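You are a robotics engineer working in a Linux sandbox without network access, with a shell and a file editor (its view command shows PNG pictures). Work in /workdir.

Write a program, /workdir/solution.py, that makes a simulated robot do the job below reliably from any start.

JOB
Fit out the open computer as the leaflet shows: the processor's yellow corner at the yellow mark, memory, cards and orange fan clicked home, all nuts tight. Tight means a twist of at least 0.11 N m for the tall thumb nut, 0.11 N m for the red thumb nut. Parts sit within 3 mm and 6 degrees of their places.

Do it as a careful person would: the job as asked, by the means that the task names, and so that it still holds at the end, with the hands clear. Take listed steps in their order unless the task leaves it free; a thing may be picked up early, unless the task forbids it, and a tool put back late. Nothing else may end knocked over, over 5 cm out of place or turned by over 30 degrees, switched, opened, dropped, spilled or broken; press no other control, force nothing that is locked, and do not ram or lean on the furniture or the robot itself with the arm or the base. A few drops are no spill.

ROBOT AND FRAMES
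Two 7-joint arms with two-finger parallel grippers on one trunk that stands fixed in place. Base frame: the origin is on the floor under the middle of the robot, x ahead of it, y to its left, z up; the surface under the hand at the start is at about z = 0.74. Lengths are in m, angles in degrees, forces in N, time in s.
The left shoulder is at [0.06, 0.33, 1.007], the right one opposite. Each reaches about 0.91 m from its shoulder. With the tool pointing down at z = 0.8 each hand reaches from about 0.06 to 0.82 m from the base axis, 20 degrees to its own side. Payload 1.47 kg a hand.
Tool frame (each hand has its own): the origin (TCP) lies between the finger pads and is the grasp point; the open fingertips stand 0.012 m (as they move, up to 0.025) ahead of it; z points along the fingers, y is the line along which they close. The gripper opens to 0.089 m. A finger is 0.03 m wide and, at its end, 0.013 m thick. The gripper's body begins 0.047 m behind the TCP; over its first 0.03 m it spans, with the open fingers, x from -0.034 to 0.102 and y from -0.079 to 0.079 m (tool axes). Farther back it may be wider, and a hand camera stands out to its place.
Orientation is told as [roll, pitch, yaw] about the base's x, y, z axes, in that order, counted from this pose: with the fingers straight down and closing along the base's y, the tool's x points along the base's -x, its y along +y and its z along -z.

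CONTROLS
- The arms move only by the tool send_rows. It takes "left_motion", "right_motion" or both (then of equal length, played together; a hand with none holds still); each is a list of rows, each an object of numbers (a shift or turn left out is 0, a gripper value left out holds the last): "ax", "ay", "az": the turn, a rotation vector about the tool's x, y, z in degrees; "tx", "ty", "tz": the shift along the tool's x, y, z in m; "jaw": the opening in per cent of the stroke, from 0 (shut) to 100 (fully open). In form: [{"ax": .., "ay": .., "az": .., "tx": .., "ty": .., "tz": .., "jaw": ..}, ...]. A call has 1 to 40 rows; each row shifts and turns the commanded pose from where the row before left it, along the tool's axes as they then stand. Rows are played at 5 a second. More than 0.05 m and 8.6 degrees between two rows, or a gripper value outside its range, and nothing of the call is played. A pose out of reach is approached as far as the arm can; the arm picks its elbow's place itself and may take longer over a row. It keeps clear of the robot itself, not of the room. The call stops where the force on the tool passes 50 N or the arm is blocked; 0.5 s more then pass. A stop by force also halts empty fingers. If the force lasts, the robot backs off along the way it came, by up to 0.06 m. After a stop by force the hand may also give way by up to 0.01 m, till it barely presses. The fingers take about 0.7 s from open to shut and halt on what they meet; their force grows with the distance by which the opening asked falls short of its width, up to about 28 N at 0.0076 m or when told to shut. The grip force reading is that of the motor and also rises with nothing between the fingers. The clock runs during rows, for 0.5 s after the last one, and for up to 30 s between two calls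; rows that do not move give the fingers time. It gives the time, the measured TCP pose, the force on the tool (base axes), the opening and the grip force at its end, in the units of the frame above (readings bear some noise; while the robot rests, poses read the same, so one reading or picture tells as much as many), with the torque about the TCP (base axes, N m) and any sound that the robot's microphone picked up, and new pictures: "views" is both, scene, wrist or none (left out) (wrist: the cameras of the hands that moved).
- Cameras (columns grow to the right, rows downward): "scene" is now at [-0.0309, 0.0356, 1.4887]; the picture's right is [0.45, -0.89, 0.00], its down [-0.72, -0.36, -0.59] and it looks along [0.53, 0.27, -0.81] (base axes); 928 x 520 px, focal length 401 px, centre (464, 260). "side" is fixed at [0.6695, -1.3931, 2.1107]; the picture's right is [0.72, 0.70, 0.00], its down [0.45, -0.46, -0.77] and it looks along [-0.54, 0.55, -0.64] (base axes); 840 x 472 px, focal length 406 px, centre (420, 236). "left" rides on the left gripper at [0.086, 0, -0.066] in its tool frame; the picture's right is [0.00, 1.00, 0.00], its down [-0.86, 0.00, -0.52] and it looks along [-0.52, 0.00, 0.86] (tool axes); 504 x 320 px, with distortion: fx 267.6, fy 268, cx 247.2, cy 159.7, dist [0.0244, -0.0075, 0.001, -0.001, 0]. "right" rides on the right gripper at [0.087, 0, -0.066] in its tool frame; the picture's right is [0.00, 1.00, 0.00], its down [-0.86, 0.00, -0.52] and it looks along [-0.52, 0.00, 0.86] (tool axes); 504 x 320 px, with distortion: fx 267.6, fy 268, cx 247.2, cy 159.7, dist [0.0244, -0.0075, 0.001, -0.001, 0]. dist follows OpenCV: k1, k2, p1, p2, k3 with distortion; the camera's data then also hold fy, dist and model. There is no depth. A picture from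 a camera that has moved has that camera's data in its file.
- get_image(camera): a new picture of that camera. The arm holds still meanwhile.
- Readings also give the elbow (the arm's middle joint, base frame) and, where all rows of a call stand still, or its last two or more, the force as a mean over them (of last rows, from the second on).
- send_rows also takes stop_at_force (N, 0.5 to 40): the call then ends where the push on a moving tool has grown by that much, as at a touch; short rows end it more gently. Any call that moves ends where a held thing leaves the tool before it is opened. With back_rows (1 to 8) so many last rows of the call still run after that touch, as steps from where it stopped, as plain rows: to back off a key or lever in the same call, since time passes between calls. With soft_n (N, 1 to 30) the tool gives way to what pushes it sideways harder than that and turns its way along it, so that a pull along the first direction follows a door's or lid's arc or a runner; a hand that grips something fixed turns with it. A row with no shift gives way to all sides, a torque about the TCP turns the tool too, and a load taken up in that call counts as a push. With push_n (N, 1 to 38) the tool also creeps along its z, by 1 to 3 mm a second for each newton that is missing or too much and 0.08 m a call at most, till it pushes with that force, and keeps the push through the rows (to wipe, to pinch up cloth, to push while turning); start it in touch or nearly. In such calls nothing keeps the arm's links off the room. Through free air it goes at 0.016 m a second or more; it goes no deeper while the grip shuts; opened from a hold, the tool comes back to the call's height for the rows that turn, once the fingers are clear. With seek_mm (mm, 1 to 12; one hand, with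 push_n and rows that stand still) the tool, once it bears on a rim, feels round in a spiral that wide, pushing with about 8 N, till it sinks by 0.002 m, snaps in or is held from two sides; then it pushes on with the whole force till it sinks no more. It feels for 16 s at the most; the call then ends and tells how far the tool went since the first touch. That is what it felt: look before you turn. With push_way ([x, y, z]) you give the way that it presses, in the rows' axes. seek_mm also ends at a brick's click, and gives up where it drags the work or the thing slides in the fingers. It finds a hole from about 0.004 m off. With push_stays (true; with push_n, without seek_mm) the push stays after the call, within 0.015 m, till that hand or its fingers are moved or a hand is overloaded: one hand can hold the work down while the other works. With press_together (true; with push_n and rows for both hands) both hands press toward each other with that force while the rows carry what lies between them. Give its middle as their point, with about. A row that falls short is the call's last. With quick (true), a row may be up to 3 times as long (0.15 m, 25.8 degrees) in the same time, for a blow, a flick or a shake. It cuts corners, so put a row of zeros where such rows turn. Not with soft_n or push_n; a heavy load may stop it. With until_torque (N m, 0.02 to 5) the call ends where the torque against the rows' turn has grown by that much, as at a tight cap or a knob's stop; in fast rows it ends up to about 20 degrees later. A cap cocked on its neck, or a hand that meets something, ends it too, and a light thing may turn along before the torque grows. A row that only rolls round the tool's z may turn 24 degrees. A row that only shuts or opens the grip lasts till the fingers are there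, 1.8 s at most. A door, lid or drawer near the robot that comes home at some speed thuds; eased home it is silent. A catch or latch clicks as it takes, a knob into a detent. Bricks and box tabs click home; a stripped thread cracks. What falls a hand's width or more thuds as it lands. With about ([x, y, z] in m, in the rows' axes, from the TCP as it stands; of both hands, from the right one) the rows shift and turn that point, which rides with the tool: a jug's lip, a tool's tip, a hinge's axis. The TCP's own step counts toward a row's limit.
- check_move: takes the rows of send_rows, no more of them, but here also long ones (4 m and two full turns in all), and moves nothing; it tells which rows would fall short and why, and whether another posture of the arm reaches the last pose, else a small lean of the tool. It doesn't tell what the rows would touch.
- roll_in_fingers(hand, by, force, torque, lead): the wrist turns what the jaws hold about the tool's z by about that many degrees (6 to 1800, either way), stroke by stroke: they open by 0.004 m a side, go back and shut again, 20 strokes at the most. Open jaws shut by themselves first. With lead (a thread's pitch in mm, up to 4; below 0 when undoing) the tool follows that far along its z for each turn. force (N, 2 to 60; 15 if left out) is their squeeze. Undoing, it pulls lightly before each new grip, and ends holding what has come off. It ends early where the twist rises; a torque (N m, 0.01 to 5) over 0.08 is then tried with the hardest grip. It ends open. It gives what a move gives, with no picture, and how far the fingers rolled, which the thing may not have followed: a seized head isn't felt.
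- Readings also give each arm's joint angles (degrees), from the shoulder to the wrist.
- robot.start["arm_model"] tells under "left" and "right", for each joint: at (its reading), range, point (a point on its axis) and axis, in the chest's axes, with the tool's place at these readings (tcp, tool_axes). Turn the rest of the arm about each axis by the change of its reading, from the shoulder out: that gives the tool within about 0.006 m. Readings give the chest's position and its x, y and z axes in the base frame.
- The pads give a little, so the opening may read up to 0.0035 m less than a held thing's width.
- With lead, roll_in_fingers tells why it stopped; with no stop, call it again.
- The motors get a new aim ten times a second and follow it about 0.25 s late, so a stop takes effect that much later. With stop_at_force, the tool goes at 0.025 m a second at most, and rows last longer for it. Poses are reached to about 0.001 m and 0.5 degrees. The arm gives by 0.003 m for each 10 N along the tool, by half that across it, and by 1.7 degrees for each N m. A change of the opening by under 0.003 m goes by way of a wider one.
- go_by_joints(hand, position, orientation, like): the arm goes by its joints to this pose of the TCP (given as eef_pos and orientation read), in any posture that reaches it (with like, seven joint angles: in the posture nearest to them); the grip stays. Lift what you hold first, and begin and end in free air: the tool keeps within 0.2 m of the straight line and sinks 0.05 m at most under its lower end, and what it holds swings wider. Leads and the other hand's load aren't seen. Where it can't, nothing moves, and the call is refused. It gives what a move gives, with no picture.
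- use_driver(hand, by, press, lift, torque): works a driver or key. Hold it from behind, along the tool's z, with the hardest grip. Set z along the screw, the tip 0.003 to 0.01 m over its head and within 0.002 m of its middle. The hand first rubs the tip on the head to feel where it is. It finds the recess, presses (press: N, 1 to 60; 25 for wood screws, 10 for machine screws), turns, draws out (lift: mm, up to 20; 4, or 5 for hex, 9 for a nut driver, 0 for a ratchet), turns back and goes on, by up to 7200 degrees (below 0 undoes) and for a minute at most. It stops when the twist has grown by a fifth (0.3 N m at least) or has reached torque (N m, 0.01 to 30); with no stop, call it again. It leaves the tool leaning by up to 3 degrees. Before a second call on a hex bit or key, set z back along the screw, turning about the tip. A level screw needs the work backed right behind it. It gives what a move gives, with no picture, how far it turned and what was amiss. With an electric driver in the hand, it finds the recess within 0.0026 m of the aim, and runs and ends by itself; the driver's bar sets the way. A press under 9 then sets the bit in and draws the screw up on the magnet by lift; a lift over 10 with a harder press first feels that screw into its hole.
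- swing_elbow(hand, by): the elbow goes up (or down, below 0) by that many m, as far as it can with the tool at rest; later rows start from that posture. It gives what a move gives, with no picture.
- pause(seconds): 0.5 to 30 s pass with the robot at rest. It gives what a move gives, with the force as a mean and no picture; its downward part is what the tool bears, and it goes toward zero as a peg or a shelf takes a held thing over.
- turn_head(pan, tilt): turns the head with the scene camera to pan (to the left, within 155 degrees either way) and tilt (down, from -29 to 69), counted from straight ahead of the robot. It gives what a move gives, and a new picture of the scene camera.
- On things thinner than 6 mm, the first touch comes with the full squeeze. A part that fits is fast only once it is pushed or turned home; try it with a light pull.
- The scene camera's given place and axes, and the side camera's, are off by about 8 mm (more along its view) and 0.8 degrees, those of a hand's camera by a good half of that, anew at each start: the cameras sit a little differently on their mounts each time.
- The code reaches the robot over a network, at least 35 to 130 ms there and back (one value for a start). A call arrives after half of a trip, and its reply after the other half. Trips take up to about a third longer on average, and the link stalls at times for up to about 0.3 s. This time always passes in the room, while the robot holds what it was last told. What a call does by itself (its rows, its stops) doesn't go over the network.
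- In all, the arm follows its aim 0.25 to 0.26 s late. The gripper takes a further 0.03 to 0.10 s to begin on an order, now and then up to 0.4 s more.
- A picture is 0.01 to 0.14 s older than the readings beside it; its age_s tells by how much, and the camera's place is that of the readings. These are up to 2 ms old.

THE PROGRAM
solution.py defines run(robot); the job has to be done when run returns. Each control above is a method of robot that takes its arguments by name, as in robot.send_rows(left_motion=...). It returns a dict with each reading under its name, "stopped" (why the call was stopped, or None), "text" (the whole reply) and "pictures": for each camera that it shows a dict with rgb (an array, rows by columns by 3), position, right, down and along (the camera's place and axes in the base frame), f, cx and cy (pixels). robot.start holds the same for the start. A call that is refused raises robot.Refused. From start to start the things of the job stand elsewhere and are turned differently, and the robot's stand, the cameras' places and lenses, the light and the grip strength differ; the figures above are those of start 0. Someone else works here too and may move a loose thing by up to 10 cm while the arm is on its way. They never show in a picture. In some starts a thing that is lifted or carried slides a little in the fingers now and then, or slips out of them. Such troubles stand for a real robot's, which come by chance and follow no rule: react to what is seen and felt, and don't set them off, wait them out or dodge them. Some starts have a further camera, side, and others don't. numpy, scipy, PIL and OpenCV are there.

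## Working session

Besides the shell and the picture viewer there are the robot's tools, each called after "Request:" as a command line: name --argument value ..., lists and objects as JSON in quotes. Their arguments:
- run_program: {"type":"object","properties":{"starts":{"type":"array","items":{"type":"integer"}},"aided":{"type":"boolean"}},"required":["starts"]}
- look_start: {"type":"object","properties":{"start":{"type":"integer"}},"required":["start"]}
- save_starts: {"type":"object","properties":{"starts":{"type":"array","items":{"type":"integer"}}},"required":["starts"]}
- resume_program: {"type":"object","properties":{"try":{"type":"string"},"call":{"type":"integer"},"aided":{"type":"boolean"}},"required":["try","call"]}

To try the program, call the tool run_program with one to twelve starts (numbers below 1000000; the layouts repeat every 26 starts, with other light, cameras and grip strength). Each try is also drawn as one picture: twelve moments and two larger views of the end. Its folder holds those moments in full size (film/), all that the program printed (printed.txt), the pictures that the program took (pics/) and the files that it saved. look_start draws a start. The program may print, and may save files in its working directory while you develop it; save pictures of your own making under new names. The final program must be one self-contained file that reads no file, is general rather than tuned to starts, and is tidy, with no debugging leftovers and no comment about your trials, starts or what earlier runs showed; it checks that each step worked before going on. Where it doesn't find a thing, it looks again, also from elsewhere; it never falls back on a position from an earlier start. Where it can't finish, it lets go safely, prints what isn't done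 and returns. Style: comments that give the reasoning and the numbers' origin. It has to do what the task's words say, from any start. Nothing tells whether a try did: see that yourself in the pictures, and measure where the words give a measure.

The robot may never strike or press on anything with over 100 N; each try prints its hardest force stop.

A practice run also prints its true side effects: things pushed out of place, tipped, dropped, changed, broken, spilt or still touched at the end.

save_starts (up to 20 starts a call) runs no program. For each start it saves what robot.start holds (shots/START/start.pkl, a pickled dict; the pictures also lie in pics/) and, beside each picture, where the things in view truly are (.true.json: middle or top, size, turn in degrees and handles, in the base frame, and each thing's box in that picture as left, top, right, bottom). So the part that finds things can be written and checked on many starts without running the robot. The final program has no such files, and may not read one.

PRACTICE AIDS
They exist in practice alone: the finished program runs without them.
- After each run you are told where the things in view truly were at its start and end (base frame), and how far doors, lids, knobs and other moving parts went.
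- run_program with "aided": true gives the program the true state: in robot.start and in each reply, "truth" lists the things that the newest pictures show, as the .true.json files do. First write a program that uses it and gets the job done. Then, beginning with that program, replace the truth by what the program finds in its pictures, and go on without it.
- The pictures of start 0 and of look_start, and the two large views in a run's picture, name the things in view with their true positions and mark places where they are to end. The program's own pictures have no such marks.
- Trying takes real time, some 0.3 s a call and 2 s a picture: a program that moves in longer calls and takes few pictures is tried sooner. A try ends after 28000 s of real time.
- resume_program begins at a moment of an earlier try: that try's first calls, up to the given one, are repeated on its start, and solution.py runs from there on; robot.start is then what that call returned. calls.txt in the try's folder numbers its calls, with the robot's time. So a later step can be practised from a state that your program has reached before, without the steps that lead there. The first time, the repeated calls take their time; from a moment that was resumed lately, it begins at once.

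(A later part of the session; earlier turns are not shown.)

```bash
cd /workdir && cat src/30_views.py src/35_fit.py src/40_search.py
```

```text
# --------------------------------------------------------------------- seeing

class Thing:
    """A model and where it is: in the base frame or, while a hand holds it, in that tool's."""

    def __init__(self, model, T=None):
        self.model, self.T, self.hand = model, T, None
        self.seat = None  # its pose in the case's frame, once it is built in
        self.last = None  # where it was before it was lost
        self.sure = False  # whether its pose is good enough to grip it by
        self.fast = False  # whether it has clicked home or has caught its thread
        self.views = []  # the close views by which it was last measured
        self.failed = []  # hands and grips that came to nothing

    def lose(self):
        self.last, self.T, self.seat, self.sure, self.views = self.T, None, None, False, []

    def place(self, tools):
        return self.T if self.hand is None else tools[self.hand] @ self.T


def solids_of(things):
    """The solids of those things that lie in a known place."""
    return Solids.join([t.model.solids.at(t.T) for t in things if t.T is not None and t.hand is None])


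class View:
    """One picture of a hand camera, freed of distortion, with both tools as they then stood."""

    def __init__(self, picture, hand, tools, grippers, mount):
        self.hand, self.tools, self.grippers, self.mount = hand, tools, grippers, mount
        self.focal = np.array([picture['f'], picture['fy']])
        self.centre = np.array([picture['cx'], picture['cy']])
        K = np.diag([*self.focal, 1.0])
        K[:2, 2] = self.centre
        self.size = np.array(picture['rgb'].shape[1::-1])
        maps = cv2.initUndistortRectifyMap(K, np.array(picture['dist']), None, K, tuple(self.size), cv2.CV_32FC1)
        self.rgb = cv2.remap(np.ascontiguousarray(picture['rgb']), *maps, cv2.INTER_CUBIC,
                             borderMode=cv2.BORDER_REPLICATE)
        self.gain = np.ones(3)
        self.shift = np.zeros(3)  # what fits have added to the tool's position as it was read

    @property
    def camera(self):
        return self.tools[self.hand] @ self.mount

    def project(self, points):
        """Pixels of points given in the camera's frame."""
        return points[..., :2] / np.maximum(points[..., 2:], 1) * self.focal + self.centre

    def inside(self, pixels, border=0):
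        room = np.minimum(pixels, self.size - 1 - pixels) - border
        return np.minimum(room[..., 0], room[..., 1]) >= 0

    def may_show(self, middle, radius):
        """Whether a ball in the camera's frame reaches into the picture."""
        slack = radius * self.focal[0] / np.maximum(middle[..., 2:], 1)
        return (middle[..., 2] > 20) & self.inside(self.project(middle), -slack)

    def scene(self, things):
        """The solids of the things and grippers in the camera's frame, and whose each one is."""
        many = [t.model.solids.at(t.place(self.tools)) for t in things] + [self.grippers]
        return Solids.join(many).at(inverse(self.camera)), np.repeat(range(len(many)), list(map(len, many)))

    def rays(self, pixels):
        return np.column_stack([(pixels - self.centre) / self.focal, np.ones(len(pixels))])

    def render(self, pixels, solids):
        """Depth, index and shade of the solid at each pixel."""
        rays, back = self.rays(pixels), inverse(solids.T)
        depth, hit = cast(rays, solids)
        p = (np.einsum('nij,nj->ni', back[hit, :3, :3], rays * depth[:, None]) + back[hit, :3, 3]) / solids.half[hit]
        normal = p * ((np.abs(p) > 0.999) | ((solids.kind[hit] == ROD) & (np.abs(p[:, 2]) < 0.999))[:, None] * (X + Y > 0))
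        up = np.einsum('ni,ni->n', normal, (back[:, :3, :3] @ self.camera[2, :3])[hit])
        return depth, hit, np.where(hit < 0, ANY, solids.paint[hit] + (up < 0.55))

    def grid(self, step):
        """Every step-th pixel: its place and its colour as the camera gave it."""
        pixels = np.stack(np.meshgrid(*(np.arange(0, n, step) for n in self.size)), -1)
        return pixels.reshape(-1, 2), self.rgb[::step, ::step].reshape(-1, 3).astype(float)


def balance(views):
    """Gains that give the table its standard colour: it is the commonest blue-grey ahead of the robot."""
    found = [CLOTH_COLOUR[None]]
    for view in views:
        pixels, colours = view.grid(4)
        rays = view.rays(pixels) @ view.camera[:3, :3].T
        spots = view.camera[:3, 3] + rays * (TABLE - view.camera[2, 3]) / np.minimum(rays[:, 2:], -1e-3)
        f = features(colours)
        found.append(colours[(np.abs(spots[:, :2] - (600, 330)) < (200, 430)).all(1)
                             & (np.abs(f - (-0.18, 0.08, 4.7)) < (0.15, 0.14, 0.9)).all(1)])
    found = np.vstack(found)
    tint = features(found)[:, :2]
    return CLOTH_COLOUR / np.median(found[norm(tint - np.median(tint, 0)) < 0.04], 0)
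def outline(view, thing, solids, owner):
    """The thing's edges that show in the view between two shades: points, normals and the shades."""
    model, T = thing.model, inverse(view.camera) @ thing.place(view.tools)
    points, ways = [apply(T, model.edge_point)], [model.edge_way @ T[:3, :3].T]
    rods = model.solids[model.solids.kind == ROD].at(T)
    axis, middle, radius = rods.T[:, :3, 2], rods.T[:, :3, 3], rods.half[:, :1]
    side = np.cross(axis, middle)
    sine = np.minimum(radius / (norm(side)[:, None] + 1e-9), 1)
    for sign, share in itertools.product((-1, 1), (-0.8, -0.4, 0, 0.4, 0.8)):  # where sight grazes a rod
        out = sign * np.sqrt(1 - sine ** 2) * unit(side) + sine * np.cross(axis, unit(side))
        points.append(middle + radius * out + share * rods.half[:, 2:] * axis)
        ways.append(axis)
    points, ways = np.vstack(points), np.vstack(ways)
    pixels = view.project(points)
    along = view.project(points + 0.1 * ways) - pixels
    keep = np.flatnonzero((points[:, 2] > 20) & view.inside(pixels, 6)
                          & (norm(along) * points[:, 2] > 0.025 * view.focal[0]))
    keep = keep[cast(view.rays(pixels[keep]), solids)[0] > points[keep, 2] - 0.7]
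    points, pixels, normals = points[keep], pixels[keep], unit(along[keep])[:, ::-1] * (1, -1)
    probes = pixels + np.array([-0.3, -1.8, 0.3, 1.8])[:, None, None] * normals
    _, hit, shades = (a.reshape(4, -1) for a in view.render(probes.reshape(-1, 2), solids))
    keep = ((shades[0] == shades[1]) & (shades[2] == shades[3]) & (shades[0] != shades[2])
            & ((np.append(owner, -1)[hit] != owner[-1]) & (shades // 2 != PRINT // 2)).all(0))
    return apply(inverse(T), points[keep]), normals[keep], shades[::2, keep]


def find_edges(view, pixels, normals, shades, reach):
    """How far along each normal, up to `reach` pixels, the picture has that edge, and how clearly."""
    steps = np.arange(-reach - 3, reach + 4)
    line = pixels[:, None] + steps[:, None] * normals[:, None]
    aside = normals[:, None, ::-1] * (1, -1)
    colour = sum(cv2.remap(view.rgb, (line + k * aside).astype(np.float32), None, cv2.INTER_LINEAR,
                           borderMode=cv2.BORDER_REPLICATE) * (view.gain / 3) for k in (-1, 0, 1))
    slope = norm(colour[:, 2:] - colour[:, :-2])[:, 1:-1]
    codes = colour_codes(colour)
    lean = np.clip(LIKE[codes, shades[0][:, None]].astype(float) - LIKE[codes, shades[1][:, None]], -3, 3)
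    change = (lean[:, :-6] + lean[:, 1:-5] - lean[:, 5:-1] - lean[:, 6:]) / 2
    before, peak, after = slope[:, :-2], slope[:, 1:-1], slope[:, 2:]
    clear = ((peak >= before) & (peak > after)) * peak ** 2 / (peak ** 2 + 15 ** 2) / (1 + np.exp(1.5 - change))
    pick = np.arange(len(pixels)), (clear / (1 + (steps[3:-3] / reach) ** 2)).argmax(1)
    fraction = (after - before)[pick] / (2 * (2 * peak - before - after)[pick] + 1e-6)
    return steps[3:-3][pick[1]] + np.clip(fraction, -0.5, 0.5), clear[pick]


LOOSE = np.array([10, 10, 10, 10, 10, 10.0])
PLUMB = np.array([10, 10, 10, 0.002, 0.002, 10])
LEVEL = np.array([10, 10, 0.01, 0.002, 0.002, 10])
READING = 0.4  # scatter of a view's position: the mean of two readings that scatter by 0.55


def fit(things, views, others, spreads=None, reaches=(6, 4, 3, 2), shaky=False, calibrate=False):
    """Move the things until their edges lie on those in the views (Gauss-Newton).

    `spreads` tell how far each thing may be from where it now is (mm and degrees).  With
    `shaky` each view may shift by the noise of its reading, and with `calibrate` the
    camera's mount is fitted too.  Returns the share of edge points that were met, and their number.
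    """
    count, first = len(things), [t.T for t in things]
    known = things + [t for t in others if t not in things and t.T is not None]
    spread = np.concatenate([*(spreads or [LOOSE] * count), [5, 5, 5, 1, 1, 1] if calibrate else [1e-4] * 6,
                             [READING if shaky else 1e-4] * 3 * len(views)])
    moved = np.concatenate([np.zeros(6 * count + 6), *(view.shift * shaky for view in views)])
    for reach in reaches:
        seen = []
        for v, view in enumerate(views):
            solids, owner = view.scene(known)
            seen += [(k, v, *outline(view, t, solids, owner)) for k, t in enumerate(things)]
        for _ in range(2):
            met, H, g = np.zeros(2), np.diag(spread ** -2.0), -moved / spread ** 2
            for k, v, points, normals, shades in seen:
                if not len(points):
                    continue
                view, thing = views[v], things[k]
                T = thing.place(view.tools)
                p = apply(inverse(view.camera) @ T, points)
                miss, clear = find_edges(view, view.project(p), normals, shades, reach)
                weight = clear / (1 + (3 * miss / reach) ** 2) ** 2
                # Met is within the 0.7 pixels that an edge is found to and the 0.25 mm that a model is good to.
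                met += np.sum((np.abs(miss) < 0.7 + 0.25 * view.focal[0] / p[:, 2]) & (clear > 0.2)), len(points)
                pull = normals * view.focal / p[:, 2:]  # pixels along the normal for each mm
                pull = np.column_stack([pull, -np.sum(pull * p[:, :2], 1) / p[:, 2]])
                world = pull @ view.camera[:3, :3].T
                own = world @ (T @ inverse(thing.T))[:3, :3]
                tool = -pull @ view.mount[:3, :3].T
                J = np.hstack([own, np.radians(np.cross(points @ thing.T[:3, :3].T, own)),
                               tool, np.radians(np.cross(p @ view.mount[:3, :3].T, tool)),
                               -world * (thing.hand != view.hand)])
                at = np.r_[6 * k:6 * k + 6, 6 * count:6 * count + 6, 6 * count + 6 + 3 * v + np.arange(3)]
                H[np.ix_(at, at)] += J.T @ (J * weight[:, None])
                g[at] += J.T @ (weight * miss)
            for k, thing in enumerate(things):  # what is nearly on the table rests on it, if only by a corner
                if thing.hand is None and thing.model.loose and (height := lowest(thing.model, thing.T) - TABLE) < 1.5:
                    J = (lowest(thing.model, nudged(thing.T, np.eye(6) / 2)) - lowest(thing.model, nudged(thing.T, -np.eye(6) / 2)))
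                    H[6 * k:6 * k + 6, 6 * k:6 * k + 6] += 20 * np.outer(J, J)
                    g[6 * k:6 * k + 6] -= 20 * height * J
            moved += (step := np.linalg.solve(H, g))
            for k, thing in enumerate(things):
                thing.T = nudged(first[k], moved[6 * k:6 * k + 6])
            if calibrate:
                views[0].mount[:] = nudged(views[0].mount, step[6 * count:6 * count + 6])
            for view, shift in zip(views, step[6 * count + 6:].reshape(-1, 3)):
                view.tools[view.hand][:3, 3] += shift
                view.shift += shift
    return met[0] / (met[1] + 5), met[1]


def best_fit(thing, views, others, options, reaches=(6, 4, 3, 2), shaky=False):
    """Fit the thing from each option of pose, spread and favour; returns the share of edges met.

    The freer a fit, the more edges it meets by chance, so their number is weighed by the favour.
    """
    results = []
    for thing.T, spread, favour in options:
        share, count = fit([thing], views, others, [spread], reaches, shaky)
        results.append((favour * share * (count + 5), share, thing.T))
    _, share, thing.T = max(results, key=lambda result: result[0])
    return share
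class Canvas:
    """A view at half size, painted over with the known things, to tell what is not yet explained."""

    def __init__(self, view, things):
        self.view = view
        self.pixels, colours = view.grid(2)
        self.shape = tuple((view.size[::-1] + 1) // 2)
        self.codes = colour_codes(colours * view.gain)
        solids, owner = view.scene([t for t in things if t.T is not None])
        self.depth, hit, shade = view.render(self.pixels, solids)
        # Nothing counts where a gripper is, or the leaflet with its pictures of the parts.
        self.depth[(np.append(owner, -1)[hit] == owner[-1]) | (shade // 2 == PRINT // 2)] = 0
        self.now = np.maximum(LIKE[self.codes, np.where(hit < 0, PRINT, shade)], 0).astype(np.float32)

    def paint(self, thing, keep=False):
        """Over the pixels that the thing covers: what they gain, their likelihood and their number."""
        T = inverse(self.view.camera) @ thing.place(self.view.tools)
        if thing.model.loose and not self.view.may_show(T[:3, 3], thing.model.radius):
            return 0, 0, 0
        solids = thing.model.solids.at(T)
        corners = self.view.project(solids.corners().reshape(-1, 3))
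        low, high = np.clip([corners.min(0) / 2, corners.max(0) / 2 + 1], 0, self.shape[::-1]).astype(int)
        at = np.add.outer(np.arange(low[1], high[1]) * self.shape[1], np.arange(low[0], high[0])).ravel()
        depth, hit, shade = self.view.render(self.pixels[at], solids)
        shows = (hit >= 0) & (depth < self.depth[at] + 0.5)
        at, like = at[shows], LIKE[self.codes[at[shows]], shade[shows]].astype(np.float32)
        gain = np.maximum(like - self.now[at], -3) @ STRESS[shade[shows]]
        if keep:
            self.depth[at], self.now[at] = depth[shows], np.maximum(like, 0)
        return gain, like.sum(), len(at)

    def gains(self, shades, blur):
        """For each of the shades, a blurred picture of what it would gain at each pixel."""
        gains = np.maximum(LIKE[self.codes[:, None], shades].T - self.now, -0.8 / blur) * (self.depth > 0)
        return np.array([cv2.GaussianBlur(g.reshape(self.shape), (0, 0), blur).ravel() for g in gains])

    def index(self, points):
        """The pixel of each point (camera's frame), and whether the point shows there."""
        scale = 0.5 / np.maximum(points[..., 2], 1)
        column, row = ((points[..., i] * scale * float(self.view.focal[i]) + float(self.view.centre[i] + 1) / 2).astype(np.int32)
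                       for i in (0, 1))
        shows = (column > 0) & (column < self.shape[1]) & (row > 0) & (row < self.shape[0]) & (points[..., 2] > 20)
        at = (row * self.shape[1] + column) * shows
        return at, shows & (points[..., 2] < self.depth[at] + 6)


def votes(canvases, shades, points):
    """For each point, the mean gain of the best of the shades over the views that show it."""
    total, count = np.zeros((2, len(points)))
    for canvas in canvases:
        at, shows = canvas.index(apply(inverse(canvas.view.camera), points))
        total += canvas.gains(shades, 1).max(0)[at] * shows
        count += shows
    return total / (count + 0.7)


def floor_grid(x, y, step=8):
    return np.stack(np.meshgrid(np.arange(*x, step), np.arange(*y, step), [TABLE], indexing='ij'), -1)[:, :, 0]


def find_table(views):
    """The table as the rectangle that holds the most of its colour."""
    grid = floor_grid((150, 1100), (-350, 1000))
    blank = Thing(Model('blank', [box(ANY, (150, 1100), (-350, 1000), (0, TABLE))], 1), np.eye(4))
    vote = votes([Canvas(v, [blank]) for v in views], [CLOTH], grid.reshape(-1, 3)).reshape(grid.shape[:2])
    worth = np.where(vote > 0.7, 1, -0.1)
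    spans = [slice(None)] * 2
    for axis in (1, 0, 1, 0):
        spans[axis] = slice(None)
        total = np.append(0, np.cumsum(worth[tuple(spans)].sum(1 - axis)))
        end = np.argmax(total - np.minimum.accumulate(total))
        spans[axis] = slice(total[:end + 1].argmin(), end)
    top = grid[tuple(spans)]
    x, y = np.array([top[0, 0, :2] - 4, top[-1, -1, :2] + 4]).T
    return Thing(Model('table', [box(CLOTH, x, y, (TABLE - 25, TABLE))], 1, loose=False), np.eye(4))


def lowest(model, T):
    """Height of the model's lowest point."""
    solids = model.solids
    up = (T[..., None, 2:3, :3] @ solids.T[:, :3, :3])[..., 0, :] * solids.half
    down = np.where(solids.kind == ROD, norm(up[..., :2]) + np.abs(up[..., 2]), np.abs(up).sum(-1))
    return (T[..., 2, :3] @ solids.T[:, :3, 3].T - down).min(-1) + T[..., 2, 3]


SIDES_UP = pose(turn=[0 * X, 180 * X, 90 * X, -90 * X, 90 * Y, -90 * Y])


def guesses(model, canvases, x, y, count):
    """Random poses, most of them at rest, about the places that have the model's paints."""
    grid = floor_grid(x, y)
    heights = np.array([4, 18, 36, 56])
    points = grid.reshape(-1, 3) + heights[:, None, None] * Z
    vote = votes(canvases, model.shades, points.reshape(-1, 3)).reshape(-1, *grid.shape[:2]).max(0)
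    vote = cv2.GaussianBlur(np.clip(vote, 0, 0.8), (0, 0), 0.3 + model.radius / 40)
    chance = (vote.ravel() + 1e-6) ** 4
    turn = np.tile(np.eye(4), (count, 1, 1))
    lift = np.zeros(count)
    if model.loose:
        turn[:count // 2] = SIDES_UP[RANDOM.integers(6, size=count // 2)]
        leans = RANDOM.normal(size=(count, 3)) * (25, 25, 0) * (RANDOM.random((count, 1)) < 0.4)
        turn = pose(turn=leans) @ turn
        lift = RANDOM.choice([0, 0, 0, 6, 12, 12, 20, 30], count)
    T = spin(Z, RANDOM.uniform(-model.yaw, model.yaw, count)) @ turn
    spots = grid.reshape(-1, 3)[RANDOM.choice(len(chance), count, p=chance / chance.sum())]
    return shifted(T, spots + RANDOM.uniform(-4, 4, (count, 3)) * (1, 1, 0) + np.outer(lift - lowest(model, T), Z))


def rough_worth(model, poses, canvases, maps, share):
    """What each pose would gain, by a share of the model's skin points, and how well it is seen."""
    count = int(len(model.skin) * share)
    skin, normal = model.skin[:count].astype(np.float32), model.normal[:count].astype(np.float32)
    shade = np.searchsorted(model.shades, model.paint[:count]) + (poses[:, 2, :3] @ normal.T < 0.55)
    total, weight = np.zeros((2, len(poses)))
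    for canvas, gains in zip(canvases, maps):
        T = (inverse(canvas.view.camera) @ poses).astype(np.float32)
        some = np.flatnonzero(canvas.view.may_show(T[:, :3, 3], model.radius))
        T = T[some]
        at, shows = canvas.index(apply(T, skin))
        eye = inverse(T)[:, :3, 3]
        facing = np.maximum(eye @ normal.T - np.sum(skin * normal, 1), 0) / norm(eye)[:, None]
        total[some] += (gains[shade[some], at] * shows * facing) @ STRESS[model.paint[:count]] * 300 / norm(eye)
        weight[some] += 300 / norm(eye) * shows.mean(1)
    sunk = np.maximum(TABLE - 3 - lowest(model, poses), 0)
    return total * np.exp(-sunk / 10), np.sqrt(weight + 1)


def gap_of(thing, others):
    """How far the thing floats above all others or, below 0, is sunk in one; the rack has slots for that."""
    gaps = [(clearance(thing.model.solids, thing.T, t.model.solids.at(t.T))[0], t.model is RACK)
            for t in others if t is not thing and t.T is not None and t.hand is None]
    return min(max(gap, 0) if slotted else gap for gap, slotted in gaps)


def worth(thing, canvases, others):
    """The exact gain of the thing, tempered by how well it is seen and by how it is borne."""
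    gain, _, pixels = np.array([c.paint(thing) for c in canvases]).T
    far = np.array([norm(c.view.camera[:3, 3] - thing.T[:3, 3]) for c in canvases])
    seen = np.sum(300 / far * np.minimum(3 * pixels * far ** 2 / (np.max(pixels * far ** 2) + 1), 1))
    return max(np.sum(gain * far), 1) / np.sqrt(seen + 1) * np.interp(gap_of(thing, others), (-15, -5, 3, 8), (0.3, 1, 1, 0.7))


def likeness(thing, canvases):
    """How well the pixels that the thing would cover have its colours, and are better for it."""
    gain, like, pixels = np.sum([c.paint(thing) for c in canvases], 0)
    return gain / (pixels + 20)


def facing(thing, views, most):
    """The views that show the most of the thing from the nearest."""
    shown = []
    for view in views:
        points = apply(inverse(view.camera) @ thing.place(view.tools), thing.model.skin[:40])
        points = points[(points[:, 2] > 20) & view.inside(view.project(points))]
        free = cast(points / points[:, 2:], view.grippers.at(inverse(view.camera)))[0] > points[:, 2]
        shown.append(np.sum(free / norm(points)))
    return [views[i] for i in np.argsort(shown)[::-1][:most] if shown[i] > 0]


def search(model, canvases, others, x, y, seeds=()):
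    """The best place for one more thing of this model within the ranges x and y.

    Random guesses and the seeds climb uphill, ever fewer and in ever finer steps.
    Returns the thing, its likeness and its share of edges met.
    """
    T = np.vstack([guesses(model, canvases, x, y, 3000), np.reshape(seeds, (-1, 4, 4))])
    step = np.array([1, 1, 0.6, 1, 1, 1] if model.loose else [1, 1, 0, 0, 0, 1])
    step = step * np.repeat([2 + model.radius / 15, 3 + 200 / model.radius], 3)
    for keep, rounds, blur, share, size in ((120, 4, 1.7, 0.3, 1), (24, 7, 1.1, 0.6, 0.6), (10, 10, 0.6, 1, 0.3)):
        maps = [c.gains(model.shades, blur) for c in canvases]
        T = distinct(model, T[np.argsort(-np.divide(*rough_worth(model, T, canvases, maps, share)))], keep)
        if keep < 100:
            T = np.vstack([T, (T[:2, None] @ model.lookalikes[1:4]).reshape(-1, 4, 4)])
        for _ in range(rounds):
            steps = RANDOM.normal(size=(len(T), 8, 6)) * step * size * (RANDOM.random((len(T), 8, 6)) < 0.5)
            steps[:, 0] = 0
            tries = nudged(T[:, None], steps)
            value = rough_worth(model, tries.reshape(-1, 4, 4), canvases, maps, share)[0]
            T = tries[np.arange(len(T)), value.reshape(len(T), -1).argmax(1)]
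    return polish(model, T, canvases, others)


def polish(model, poses, canvases, others):
    """Fit the best few of the poses, then the lookalikes of the winner, by their edges."""
    views = [c.view for c in canvases]

    def best(poses, count):
        return sorted((Thing(model, T) for T in poses), key=lambda t: -worth(t, canvases, others))[:count]

    def fitted(few):
        met = [refit(thing, views, others) for thing in few]
        return max(zip(few, met), key=lambda pair: worth(pair[0], canvases, others) * (pair[1] + 0.1))

    thing, met = fitted(best(poses, 3))
    if met > 0.15:
        thing, met = fitted(best(thing.T @ model.lookalikes, 2) + [Thing(model, at_rest(thing, upright=True))])
    return thing, likeness(thing, canvases), met


def distinct(model, poses, count):
    """The first of the poses, leaving out those that all but repeat an earlier one."""
    poses = poses[:5 * count]
    marks = apply(poses, model.skin[:4]).reshape(-1, 12)
    poses = poses[~np.tril(norm(marks[:, None] - marks) < 6, -1).any(1)]
    crowd = np.tril(norm(poses[:, None, :3, 3] - poses[:, :3, 3]) < model.radius, -1).sum(1)
    return poses[np.argsort(crowd > count // 4, kind='stable')[:count]]


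def levelled(thing, ups=SIDES_UP[:, 2, :3]):
    """The pose nearest to the thing's own in which one of these directions of it points up."""
    up = thing.T[:3, :3] @ ups[np.argmax(ups @ thing.T[2, :3])]
    return nudged(thing.T, np.append(0 * Z, unit(np.cross(up, Z)) * angle(up, Z)))


def at_rest(thing, upright=False):
    T = levelled(thing, Z[None] if upright else thing.model.ups)
    return shifted(T, (TABLE - lowest(thing.model, T)) * Z)


def stray(thing, T):
    """How far the corners of the thing are from where the pose would have them."""
    return norm(apply(thing.T, thing.model.corners) - apply(T, thing.model.corners)).max()


def freedom(thing):
    """How a thing may move in a fit: one that nearly rests on the table, or is nearly level, is set so."""
    for T, most, spread in ((at_rest(thing), 2.5 if thing.model.loose else np.inf, LEVEL), (levelled(thing), 1.0, PLUMB)):
        if stray(thing, T) < most:
            thing.T = T
            return spread
    return LOOSE


def refit(thing, views, others):
    """Fit one thing by its edges; the search leaves a large one some 15 pixels off."""
    views = facing(thing, views, 6 if thing.model.loose else 10)
    if not thing.model.loose:
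        return fit([thing], views, others, [freedom(thing)], (16, 13, 10, 6, 4, 2))[0]
    fit([thing], views, others)
    return fit([thing], views, others, [freedom(thing)], (2,))[0]


def settle(thing, views, others):
    """Fit a thing to close views: at rest on the table, or level, unless these plainly fit worse."""
    rest, level = at_rest(thing), levelled(thing)
    borne = gap_of(thing, [t for t in others if t.model.name != 'table']) < 3  # else nothing could hold it up
    options = [(T, spread, favour) for T, spread, favour in (
        (rest, LEVEL, 1.1 if borne else 1.6), (level, PLUMB, 1.08), (thing.T, LOOSE, 1)) if stray(thing, T) < 9]
    return best_fit(thing, views, others, options, (4, 3, 2), shaky=True)
```

```bash
cd /workdir && cat dev/hooks.py dev/mode_steps.py dev/mk.sh dev/sub.py dev/ls.sh dev/lg.sh dev/fake.py dev/gap.py; cat dev/rp.py
```

```text
# ======================================================== development hooks (not in the final program)
import os, pickle, time, traceback, builtins
np.set_printoptions(precision=1, suppress=True, linewidth=200)
_ST = int(os.getcwd().rsplit('start', 1)[1].split('_')[0])
_LOG, _REC = open('log.txt', 'w'), open('rec.pkl', 'wb')
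class _G: t = 0; calls = 0; truth = []; views = 0; depth = 0; met = []; bench = None; short = []; side = None
def _log(*a): builtins.print(f'{_G.t:6.1f} c{time.process_time():4.0f} #{_G.calls:<4}' + '  ' * _G.depth, *a, file=_LOG, flush=True)
def _rec(*a):
    global _REC
    if _REC.tell() > 30e6: _G.part = getattr(_G, 'part', 0) + 1; _REC = open(f'rec{_G.part}.pkl', 'wb')
    pickle.dump(a, _REC); _REC.flush()
def print(*s):
    s = ' '.join(s)
    _log('PRINT', s)
    _G.short.append(f'[{_G.t:.0f} ' + s.split(': ', 1)[-1].replace('the ', '')[:60] + ']')
def _arr(s): return s.T, s.half, s.kind, s.paint
def _state():
    b = _G.bench
    return dict(things=[(t.model.name, t.T, t.hand and t.hand.name, t.seat, t.sure, t.last) for t in b.things], tviews=[[v.id for v in t.views] for t in b.things], x=b.x, y=b.y, room=_arr(b.room),
                mounts={h.name: h.mount.copy() for h in b.hands}, gains={h.name: h.gain.copy() for h in b.hands}, calls=_G.calls, t=_G.t,
                hands={h.name: (h.aim, h.grip, MOUNT) for h in b.hands}, readings={k: v for k, v in b.left.readings.items() if k not in ('pictures', 'truth')})
def _versus(t):
    if t.T is None: return 'LOST'
    T = _G.bench.place(t); n = 'open computer case' if t.model is CASE else t.model.name
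    c = [l for l in _G.truth if l['name'] == n]; tilt = angle(T[:3, 2], Z); yaw = np.degrees(np.arctan2(T[1, 0], T[0, 0]))
    if not c: return f'at {T[:3, 3]} yaw {yaw:.0f} tilt {tilt:.0f}'
    l = min(c, key=lambda l: norm(np.array(l['centre']) * 1e3 - T[:3, 3]))
    d = T[:3, 3] - np.array(l['centre']) * 1e3 + (47 * Z if t.model is CASE else 0)
    return f"err {d} yaw {yaw:.0f}/{l['yaw']:.0f} tilt {tilt:.0f}/{l['tilt']}" + (' BAD' if norm(d) > 3.2 else '')
class _Robot:
    def __init__(s, r): s.r, s.start, s.Refused = r, r.start, r.Refused
    def __getattr__(s, name):
        def call(**a):
            try: out = getattr(s.r, name)(**a)
            except s.Refused as e:
                _G.calls += 1; _log('REFUSED', name, str(e)[:100], np.array(a.get('position', 0)) * 1e3, np.array(a.get('orientation', 0)), np.array(a.get('like', 0)).round()); raise
            _G.calls += 1
            if name == 'get_image':
                _G.truth = out.get('truth') or []; return out
            t0, _G.t = _G.t, out['time_s']
            h = a.get('hand') or ('left' if 'left_motion' in a else 'right'); rows = a.get(h + '_motion', [])
            what = ' '.join(f'{k}={v}' for k, v in a.items() if k in ('stop_at_force', 'push_n', 'seek_mm', 'soft_n', 'by', 'torque'))
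            d = np.sum([[r.get(k, 0) for k in ('tx', 'ty', 'tz')] for r in rows], 0) * 1e3 if rows else ''
            jaw = [round(r['jaw'] * .89, 1) for r in rows if 'jaw' in r] or ''
            text = [x for x in out['text'].split('\n') if not x.startswith(('left joints', 'right joints', 'left_', 'right_', 'time_s', 'chest', 'head', 'truth', 'It is shown'))]
            _log('.', name[:2], h[0], len(rows) or '', d, jaw, what, '->', np.array(out[h + '_eef_pos']) * 1e3, np.array(out[h + '_orientation']), 'F', np.array(out[h + '_force']),
                 f"w{out[h + '_width'] * 1e3:.1f} dt{_G.t - t0:.1f}", 'STOP' if out['stopped'] else '', ' | '.join(text)[:260])
            return out
        return call
def _wrap(cls, name, before=None, after=None):
    f = getattr(cls, name)
    def g(self, *a, **k):
        if before: before(*a)
        _G.depth += 1
        try: out = f(self, *a, **k)
        finally: _G.depth -= 1
        if after: after(out, *a)
        return out
    setattr(cls, name, g)
_fit = fit
def fit(*a, **k):
    out = _fit(*a, **k); _G.met.append(out); return out
_search = search
def search(model, *a):
    found, like, met = out = _search(model, *a)
    _log('search', model.name, f'like {like:.2f} met {met:.2f} gap {gap_of(found, _G.bench.known):.0f}', _versus(found)); return out
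def _looked(v, hand):
    v.id = _G.views; _G.views += 1
    _rec('view', v.id, dict(hand=hand.name, tools={h.name: T.copy() for h, T in v.tools.items()}, grippers=_arr(v.grippers), focal=v.focal, centre=v.centre,
                            png=cv2.imencode('.png', v.rgb, [cv2.IMWRITE_PNG_COMPRESSION, 1])[1], truth=_G.truth, calls=_G.calls))
    _log('view', v.id, hand.name)
_ix = lambda t: _G.bench.things.index(t)
_tilt = lambda T: f'{angle(T[:3, 2], -Z):.0f}'
_wrap(Eyes, 'look', None, _looked)
def _locating(name):
    f = getattr(Eyes, name)
    def g(self, t, views, *a):
        _G.met = []; T0 = t.T; _rec(name, _ix(t), [v.id for v in views], a, _state())
        try: return f(self, t, views, *a)
        finally: _log(name, t.model.name, 'held' if t.hand else '', [v.id for v in views], 'met', ' '.join(f'{m[0] * 100:.0f}' for m in _G.met[-9:]), f'of {_G.met[-1][1] if _G.met else 0:.0f}',
                      *(('moved', (t.T - T0)[:3, 3], turn_of(t.T @ inverse(T0))) if t.T is not None else ()), _versus(t))
    setattr(Eyes, name, g)
for _n in ('locate', 'locate_seated', 'locate_nut', 'measure'): _locating(_n)
_wrap(Eyes, 'identify', lambda views, wanted, near=None, patient=1: (_rec('identify', [_ix(t) for t in wanted], [v.id for v in views], near, _state()), _log('identify', [v.id for v in views], near)))
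_wrap(Eyes, 'inspect', lambda t: (_rec('inspect', _ix(t), _G.views, None, _state()), _log('INSPECT', t.model.name)), lambda out, t: _log('inspected', t.model.name, t.sure, _versus(t)))
_wrap(Eyes, 'survey', None, lambda out: _rec('surveyed', _state()))
def _act(s): _G.short.append(s); _log(s.upper()); _rec('act', s, _state())
_wrap(Worker, 'take', lambda h, t, g: (_act(('>' if t.hand else t.model.name[:4] + ':') + h.name[0].upper() + _tilt(_G.bench.place(t) @ g['T'])), _log('grip', g['T'][:3, 1:].T.ravel(), g['width'])))
_wrap(Worker, 'put_down', lambda h, p: _act('v' + _tilt(p @ inverse(h.load.T))))
_wrap(Worker, 'insert', lambda h, p: _act('i' + _tilt(_G.bench.case.T @ p @ inverse(h.load.T))))
_wrap(Worker, 'press', lambda *a: _act('press'))
_wrap(Worker, 'screw', lambda *a: _act('s'), lambda out, *a: _log('screwed', out))
_wrap(Worker, 'unscrew', lambda *a: _act('unscrew'))
_wrap(Worker, 'recover', lambda *a: _log('RECOVER'))
_wrap(Worker, 'fit_part', lambda m, h: (_log('=====', m.name), _rec('step', m.name, _state())))
_wrap(Worker, 'is_home', None, lambda out, t, home: _log('is_home', out, *_G.worker.miss(t, home)))
_init = Worker.__init__
def _winit(self, robot): _init(self, robot); _G.bench, _G.worker = self.bench, self
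Worker.__init__ = _winit
_run = run
def run(robot):
    robot = _Robot(robot)
    try: dev_run(robot)
    except Exception: _log(traceback.format_exc()); _G.short.append('EXC ' + ' | '.join(traceback.format_exc().strip().split('\n')[-4:])[-300:])
    if _G.bench: _rec('end', _state())
    builtins.print(f't {_G.t:.0f} cpu {time.process_time():.0f} views {_G.views}', ' '.join(_G.short)[:900])
def dev_run(robot): _run(robot)
MISHAPS = 5
def dev_run(robot):
    w = Worker(robot); w.eyes.survey()
    _G.short.append('lost:' + ','.join(t.model.name[:4] for t in w.bench.things if t.T is None))
    for k in DEV_STEPS(_ST):
        try: w.do(k)
        except Mishap as m:
            print('FAIL ' + str(m)); w.stand_clear()
            if k < 4: DEV_SKIP.update(range(5))
            if k == 14: DEV_SKIP.update((15, 16))
    w.stand_clear()
DEV_SKIP = set()
def DEV_STEPS(st):
    for k in WANTED(st):
        if k not in DEV_SKIP: yield k
#!/bin/bash
# dev/mk.sh 'steps expression in st' [extra mode file]: solution.py = program + hooks + mode
cd /workdir; dev/build.sh; (cat dev/sol.py dev/hooks.py dev/mode_steps.py; echo "WANTED = lambda st: $1"; [ -n "$2" ] && cat $2) > solution.py; python -m py_compile solution.py
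def sub(f,*pairs):
    f='/workdir/'+f; s=open(f).read()
    for a,b in zip(pairs[::2],pairs[1::2]):
        assert a in s,(f,a); s=s.replace(a,b)
    open(f,'w').write(s)
#!/bin/bash
# ls.sh START t0 t1 [width] [run]: terse log
/workdir/dev/lg.sh ${5:-022}_start$1 $2 $3 400 | grep -av "locate case\|RECOVER\| identify \| INSPECT\| held \[" | sed -E 's/ moved \[[^]]*\] \[[^]]*\]//; s/ dt[0-9.]+//; s/STOP stopped in row ([0-9]+) \((left|right) hand\):?/row\1/; s/the (left|right) tool went since the first touch/went/; s/^([0-9]+) \. se /\1 /; s/ \[0\. 0\. 0\.\]//; s/([0-9])\.[0-9]?([] ])/\1\2/g; s/-0([] ])/0\1/g' | cut -c1-${4:-150}
#!/bin/bash
# lg.sh RUN from to [width]: compact log between robot times
awk -v a=$2 -v b=$3 '$1>=a && $1<=b' /workdir/runs/$1/log.txt | grep -v ' view [0-9]\| \. go' | sed -E 's/^ *([0-9]+)\.[0-9] c *[0-9]+ #[0-9]+ +/\1 /; s/stop_at_force=/saf/; s/ +/ /g; s/\[ /[/g; s/ \]/]/g; s/the force on the tool changed by as much as was asked.*/touch/; s/stopped: //; s/(left|right) joints allow[^]]*\]( \| )?//' | cut -c1-${4:-170}
"""kinematic dry run of the worker on saved worlds (no vision)"""
import sys; sys.path.insert(0,'/workdir/dev')
from off import *
import traceback
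START=pickle.load(open('/workdir/shots/0/start.pkl','rb')); START['arm_model']=pickle.load(open('/workdir/dev/arm0.pkl','rb'))
class Fake:
    class Refused(Exception): pass
    start=START
    def __init__(s): s.t=0; s.grip=0; s.cmd={}; s.q={}; s.w={}; s.gos=0; s.floor=None
    def reply(s,h,text=''):
        T=s.cmd[h]
        return {h+'_eef_pos':T[:3,3]/1000,h+'_orientation':Rotation.from_matrix((T@DOWN)[:3,:3]).as_euler('xyz',degrees=True),h+'_width':s.w.get(h,89)/1000,h+'_joint angles':s.q[h],'stopped':None,'text':text}
    def go_by_joints(s,hand,position,orientation,like):
        s.t+=np.abs(np.array(like)-s.hands[hand].joints).max()/55+1; s.gos+=1
        s.cmd[hand]=tool_pose(np.array(position)*1e3,orientation); s.q[hand]=np.array(like); return s.reply(hand)
    def send_rows(s,left_motion=None,right_motion=None,**kw):
        h='left' if left_motion else 'right'; H=s.hands[h]; T=s.cmd.get(h,H.tool); s.q.setdefault(h,H.joints); rows=left_motion or right_motion
        assert len(rows)<=40
        stop=None
        for r in rows:
            t=np.array([r.get(k,0) for k in('tx','ty','tz')])*1e3; a=np.array([r.get(k,0) for k in('ax','ay','az')])
            assert norm(t)<50 and norm(a)<8.6,(t,a)
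            T=T@pose(t,a); s.t+=max(0.2,norm(t)/25*('stop_at_force' in kw))
            if 'stop_at_force' in kw and s.floor is not None and (low:=fingers(H.width).at(T).corners()[...,2].min()-s.floor)<0: T=shifted(T,-low*Z); stop='touch'; break
            if 'jaw' in r: s.w[h]=r['jaw']*.89 or s.grip; s.t+=0.5
        s.t+=0.7; s.cmd[h]=T; q,st=H.arm.postures(T[None]); k=np.abs(q[0]-s.q[h])[:,:6].sum(1).argmin()
        if H.arm.excess(T)[0]>4 or (np.abs(q[0,k]-s.q[h]).max()>100 and 'push_n' not in kw): print('   !! rows',h,s.q[h].round(),q[0,k].round(),H.arm.excess(T)[0].round())
        s.q[h]=q[0,k]; return s.reply(h,'snap' if kw.get('push_n',0)>10 else '')|{'stopped':stop}
    def roll_in_fingers(s,hand,**kw): s.t+=56; return s.reply(hand,'rose to the torque')
def world(st):
    d=pickle.load(open(f'/workdir/tmp/w{st}.pkl','rb')); c=d['table']
    return Thing(Model('table',[box(CLOTH,*np.array([c.min(0),c.max(0)]).T)],1,loose=False),np.eye(4)),[(MODELS[w[0]],w[1]) for w in d['W']]
def dry(st,only=None,verbose=False):
    r=Fake(); w=Worker(r); b=w.bench; r.hands={h.name:h for h in b.hands}; e=w.eyes; out=[]
    def survey():
        table,W=world(st); b.set_table(table)
        for m,T in W:
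            t=next((t for t in b.things if t.model is m and t.T is None),None)
            if t and T is not None: t.T=T; freedom(t); t.T=upright(t); t.sure=True
    def look(h): r.t+=1.5
    def inspect(t):
        if t.T is None: raise Mishap('missing')
        e.look_round([t.T[:3,3]],230); t.sure=True
    def seated(t,v,home): t.T=min(b.case.T@home@KINDS[t.model].turns,key=lambda T:stray(t,T)); return 1
    def nut(t,v,home): t.T=b.case.T@home; t.seat=home
    e.inspect_seated=lambda t,home:setattr(t,'sure',True); e.locate_seated=seated; e.locate_nut=nut
    w.start_nut=lambda *a:None; e.survey=survey; e.look=look; e.locate=lambda *a:None; e.inspect=inspect
    def wrap(name,f):
        g=getattr(w,name)
        def h(*a):
            out.append(f(*a))
            if verbose: print(out[-1],round(time.process_time()-t0,1))
            return g(*a)
        setattr(w,name,h)
    tilt=lambda T:f'{angle(T[:3,2],-Z):.0f}'.replace('0','',1) if angle(T[:3,2],-Z)<0.5 else f'{angle(T[:3,2],-Z):.0f}'
    def tk(h,t,g): r.grip=g['width']; r.floor=max(TABLE,lowest(t.model,t.T)) if g['thin'] and not t.hand else None; return ('>' if t.hand else ' '+t.model.name.split()[0][:4]+':')+h.name[0].upper()+tilt(b.place(t)@g['T'])
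    wrap('take',tk); wrap('put_down',lambda h,p:(setattr(r,'floor',None) or 'v')+tilt(p@inverse(h.load.T))); wrap('insert',lambda h,p:(setattr(r,'floor',None) or 'i')+tilt(b.case.T@p@inverse(h.load.T)))
    sol.MISHAPS=3; sol.print=lambda s:out.append('['+s.split(': ')[-1][:40]+']') if 'in place' not in s and s.split(': ')[-1][:40] not in ''.join(out) else None
    t0=time.process_time()
    fp=w.fit_part
    def fit_part(m,home):
        n=len(out)
        try: return fp(m,home)
        except Mishap as e:
            out[n+7:]=[f' FAIL({m.name}) ']
            for h in b.hands:
                if h.load: h.let_go()
            t=next(t for t in b.things if t.model is m and t.seat is None); t.seat=home; b.carry_seated(); return t
    w.fit_part=fit_part
    try:
        survey()
        for k in only or range(len(STEPS)): w.do(k)
    except Mishap as m: out.append(f'FAIL {m}')
    except Exception: out.append(' EXC '+' | '.join(traceback.format_exc().strip().split('\n')[-4:]))
    print(st,f'cpu {time.process_time()-t0:.0f} t {r.t:.0f} go {r.gos}',''.join(out)[:700],flush=True)
    return w
if __name__=='__main__':
    for st in sys.argv[1:]: dry(int(st))
"""gap.py LAYOUT MODEL: why the parts of a model cannot be gripped in a saved world"""
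import sys; sys.path.insert(0,'/workdir/dev')
from rp import *
def load(st):
    r=Fake(); w=Worker(r); b=w.bench; r.hands={h.name:h for h in b.hands}
    table,W=world(st); b.set_table(table)
    for m,T in W:
        t=next((t for t in b.things if t.model is m and t.T is None),None)
        if t and T is not None: t.T=T; freedom(t); t.T=upright(t); t.sure=True
    w.b=b; return w
if __name__=='__main__':
    for a in sys.argv[1:]:
        st,name=a.split(':'); w=load(int(st)); print('==',st,'table',w.b.x,w.b.y)
        for t in w.b.known:
            if t.model.name.startswith(name):
                p=Plan(w.b,t.model,dict(STEPS)[t.model]); p.allow_handover(); c=p.pick(t)[0]
                print('up',t.T[2,:3].round(2),'cost',round(c,1))
                if c>30: why(w,t)
"""offline replay of recorded tries"""
import sys; sys.path.insert(0,'/workdir/dev')
from fake import *
import glob
def events(run):
    d=f'/workdir/runs/{run}'; out=[]
    for name in sorted(glob.glob(d+'/rec*.pkl'),key=lambda n:(len(n),n)):
        f=open(name,'rb')
        while True:
            try: out.append(pickle.load(f))
            except (EOFError,pickle.UnpicklingError): break
    return out
class Try:
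    def __init__(s,run):
        s.ev=events(run); s.raw={e[1]:e[2] for e in s.ev if e[0]=='view'}
        s.r=Fake(); s.w=Worker(s.r); s.b=s.w.bench; s.eyes=s.w.eyes; s.H=s.r.hands={h.name:h for h in s.b.hands}; s.cache={}
    def find(s,kind): return [e for e in s.ev if e[0]==kind]
    def restore(s,st):
        b=s.b; b.things=[]
        for n,T,h,seat,sure,last in st['things']:
            m=MODELS[n] if n!='table' else Model('table',[box(CLOTH,st['x'],st['y'],(TABLE-25,TABLE))],1,loose=False)
            t=Thing(m,T); t.seat,t.sure,t.last=seat,sure,last; t.hand=h and s.H[h]; b.things.append(t)
        b.case,b.rack,b.leaflet=(next(t for t in b.things if t.model is m) for m in (CASE,RACK,LEAFLET))
        b.x=None; b.set_table(b.things.pop(0))
        b.left.readings.update(st['readings'])
        for n,h in s.H.items():
            h.mount[:]=st['mounts'][n]; h.gain[:]=st['gains'][n]; h.aim,h.grip,h.nominal=st['hands'][n]; h.mount[:]=MOUNT@inverse(h.nominal)@h.mount; h.load=next((t for t in b.things if t.hand is h),None)
            s.r.cmd[n]=h.aim; s.r.q[n]=h.joints; s.r.w[n]=h.width
        s.cache={}
        for t,ids in zip(b.things,st.get('tviews',[])): t.views=s.views(ids)
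        return s
    def view(s,i):
        if i not in s.cache:
            d=s.raw[i]; v=View.__new__(View); v.hand=s.H[d['hand']]; v.tools={s.H[k]:T.copy() for k,T in d['tools'].items()}; v.grippers=Solids(*d['grippers']); v.tools[v.hand]=v.tools[v.hand]@v.hand.nominal@inverse(MOUNT)
            v.mount,v.gain,v.focal,v.centre=v.hand.mount,v.hand.gain,d['focal'],d['centre']; v.rgb=cv2.imdecode(d['png'],1); v.size=np.array(v.rgb.shape[1::-1]); v.truth=d['truth']; v.shift=np.zeros(3); v.id=i; s.cache[i]=v
        return s.cache[i]
    def views(s,ids): return [s.view(i) for i in ids]
    def of(s,m): return [t for t in s.b.things if t.model is m]
    def show(s,ids,thing=None,pad=20,scale=3,cols=3,edges=True,out='/workdir/tmp/a.png'):
        sheet(s.crops(ids,thing,pad,scale,edges),cols,out,1,ids)
    def crops(s,ids,thing=None,pad=20,scale=3,edges=True):
        return [overlay(v,s.b.known,scale=scale,crop=thing and crop_of(v,thing,pad),edges=edges) for v in s.views(ids)]
def why(t,thing,home=None):
    """which test rejects the grips"""
    b=t.b; plan=Plan(b,thing.model,dict(STEPS)[thing.model] if home is None else home); g=plan.grips
    tools=thing.T@g['T']; tilt=angle(tools[:,:3,2],-Z)
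    print(thing.model.name,'at',thing.T[:3,3],'grips',len(g),'finite onward',np.isfinite(plan.onward).sum(1),'finite inserts',np.isfinite(plan.inserts).sum(1),'min',plan.inserts.min(1))
    ok=np.flatnonzero(tilt<65); ex=np.array([np.maximum(h.arm.excess(tools)[0],h.arm.excess(shifted(tools,35*Z))[0]) for h in b.hands])
    others=[('room%d'%i,b.room[i:i+1]) for i in range(len(b.room))]+[(o.model.name,o.model.solids.at(o.T)) for o in b.known if o is not thing and not o.hand]
    rows=[]
    for k in ok:
        gs=[(gaps(tools[k:k+1],g['width'][k],s)[0],n) for n,s in others]; rows.append((tilt[k],ex[:,k],min(gs),plan.onward[:,k],g['width'][k]))
    for r in sorted(rows,key=lambda r:r[0]+max(r[1].min(),0)+10*max(-r[2][0],0))[:8]: print('  tilt %.0f'%r[0],'excess',r[1].round(),'gap %.1f'%r[2][0],r[2][1],'onward',r[3].round(1),'w',r[4])
    return plan
```

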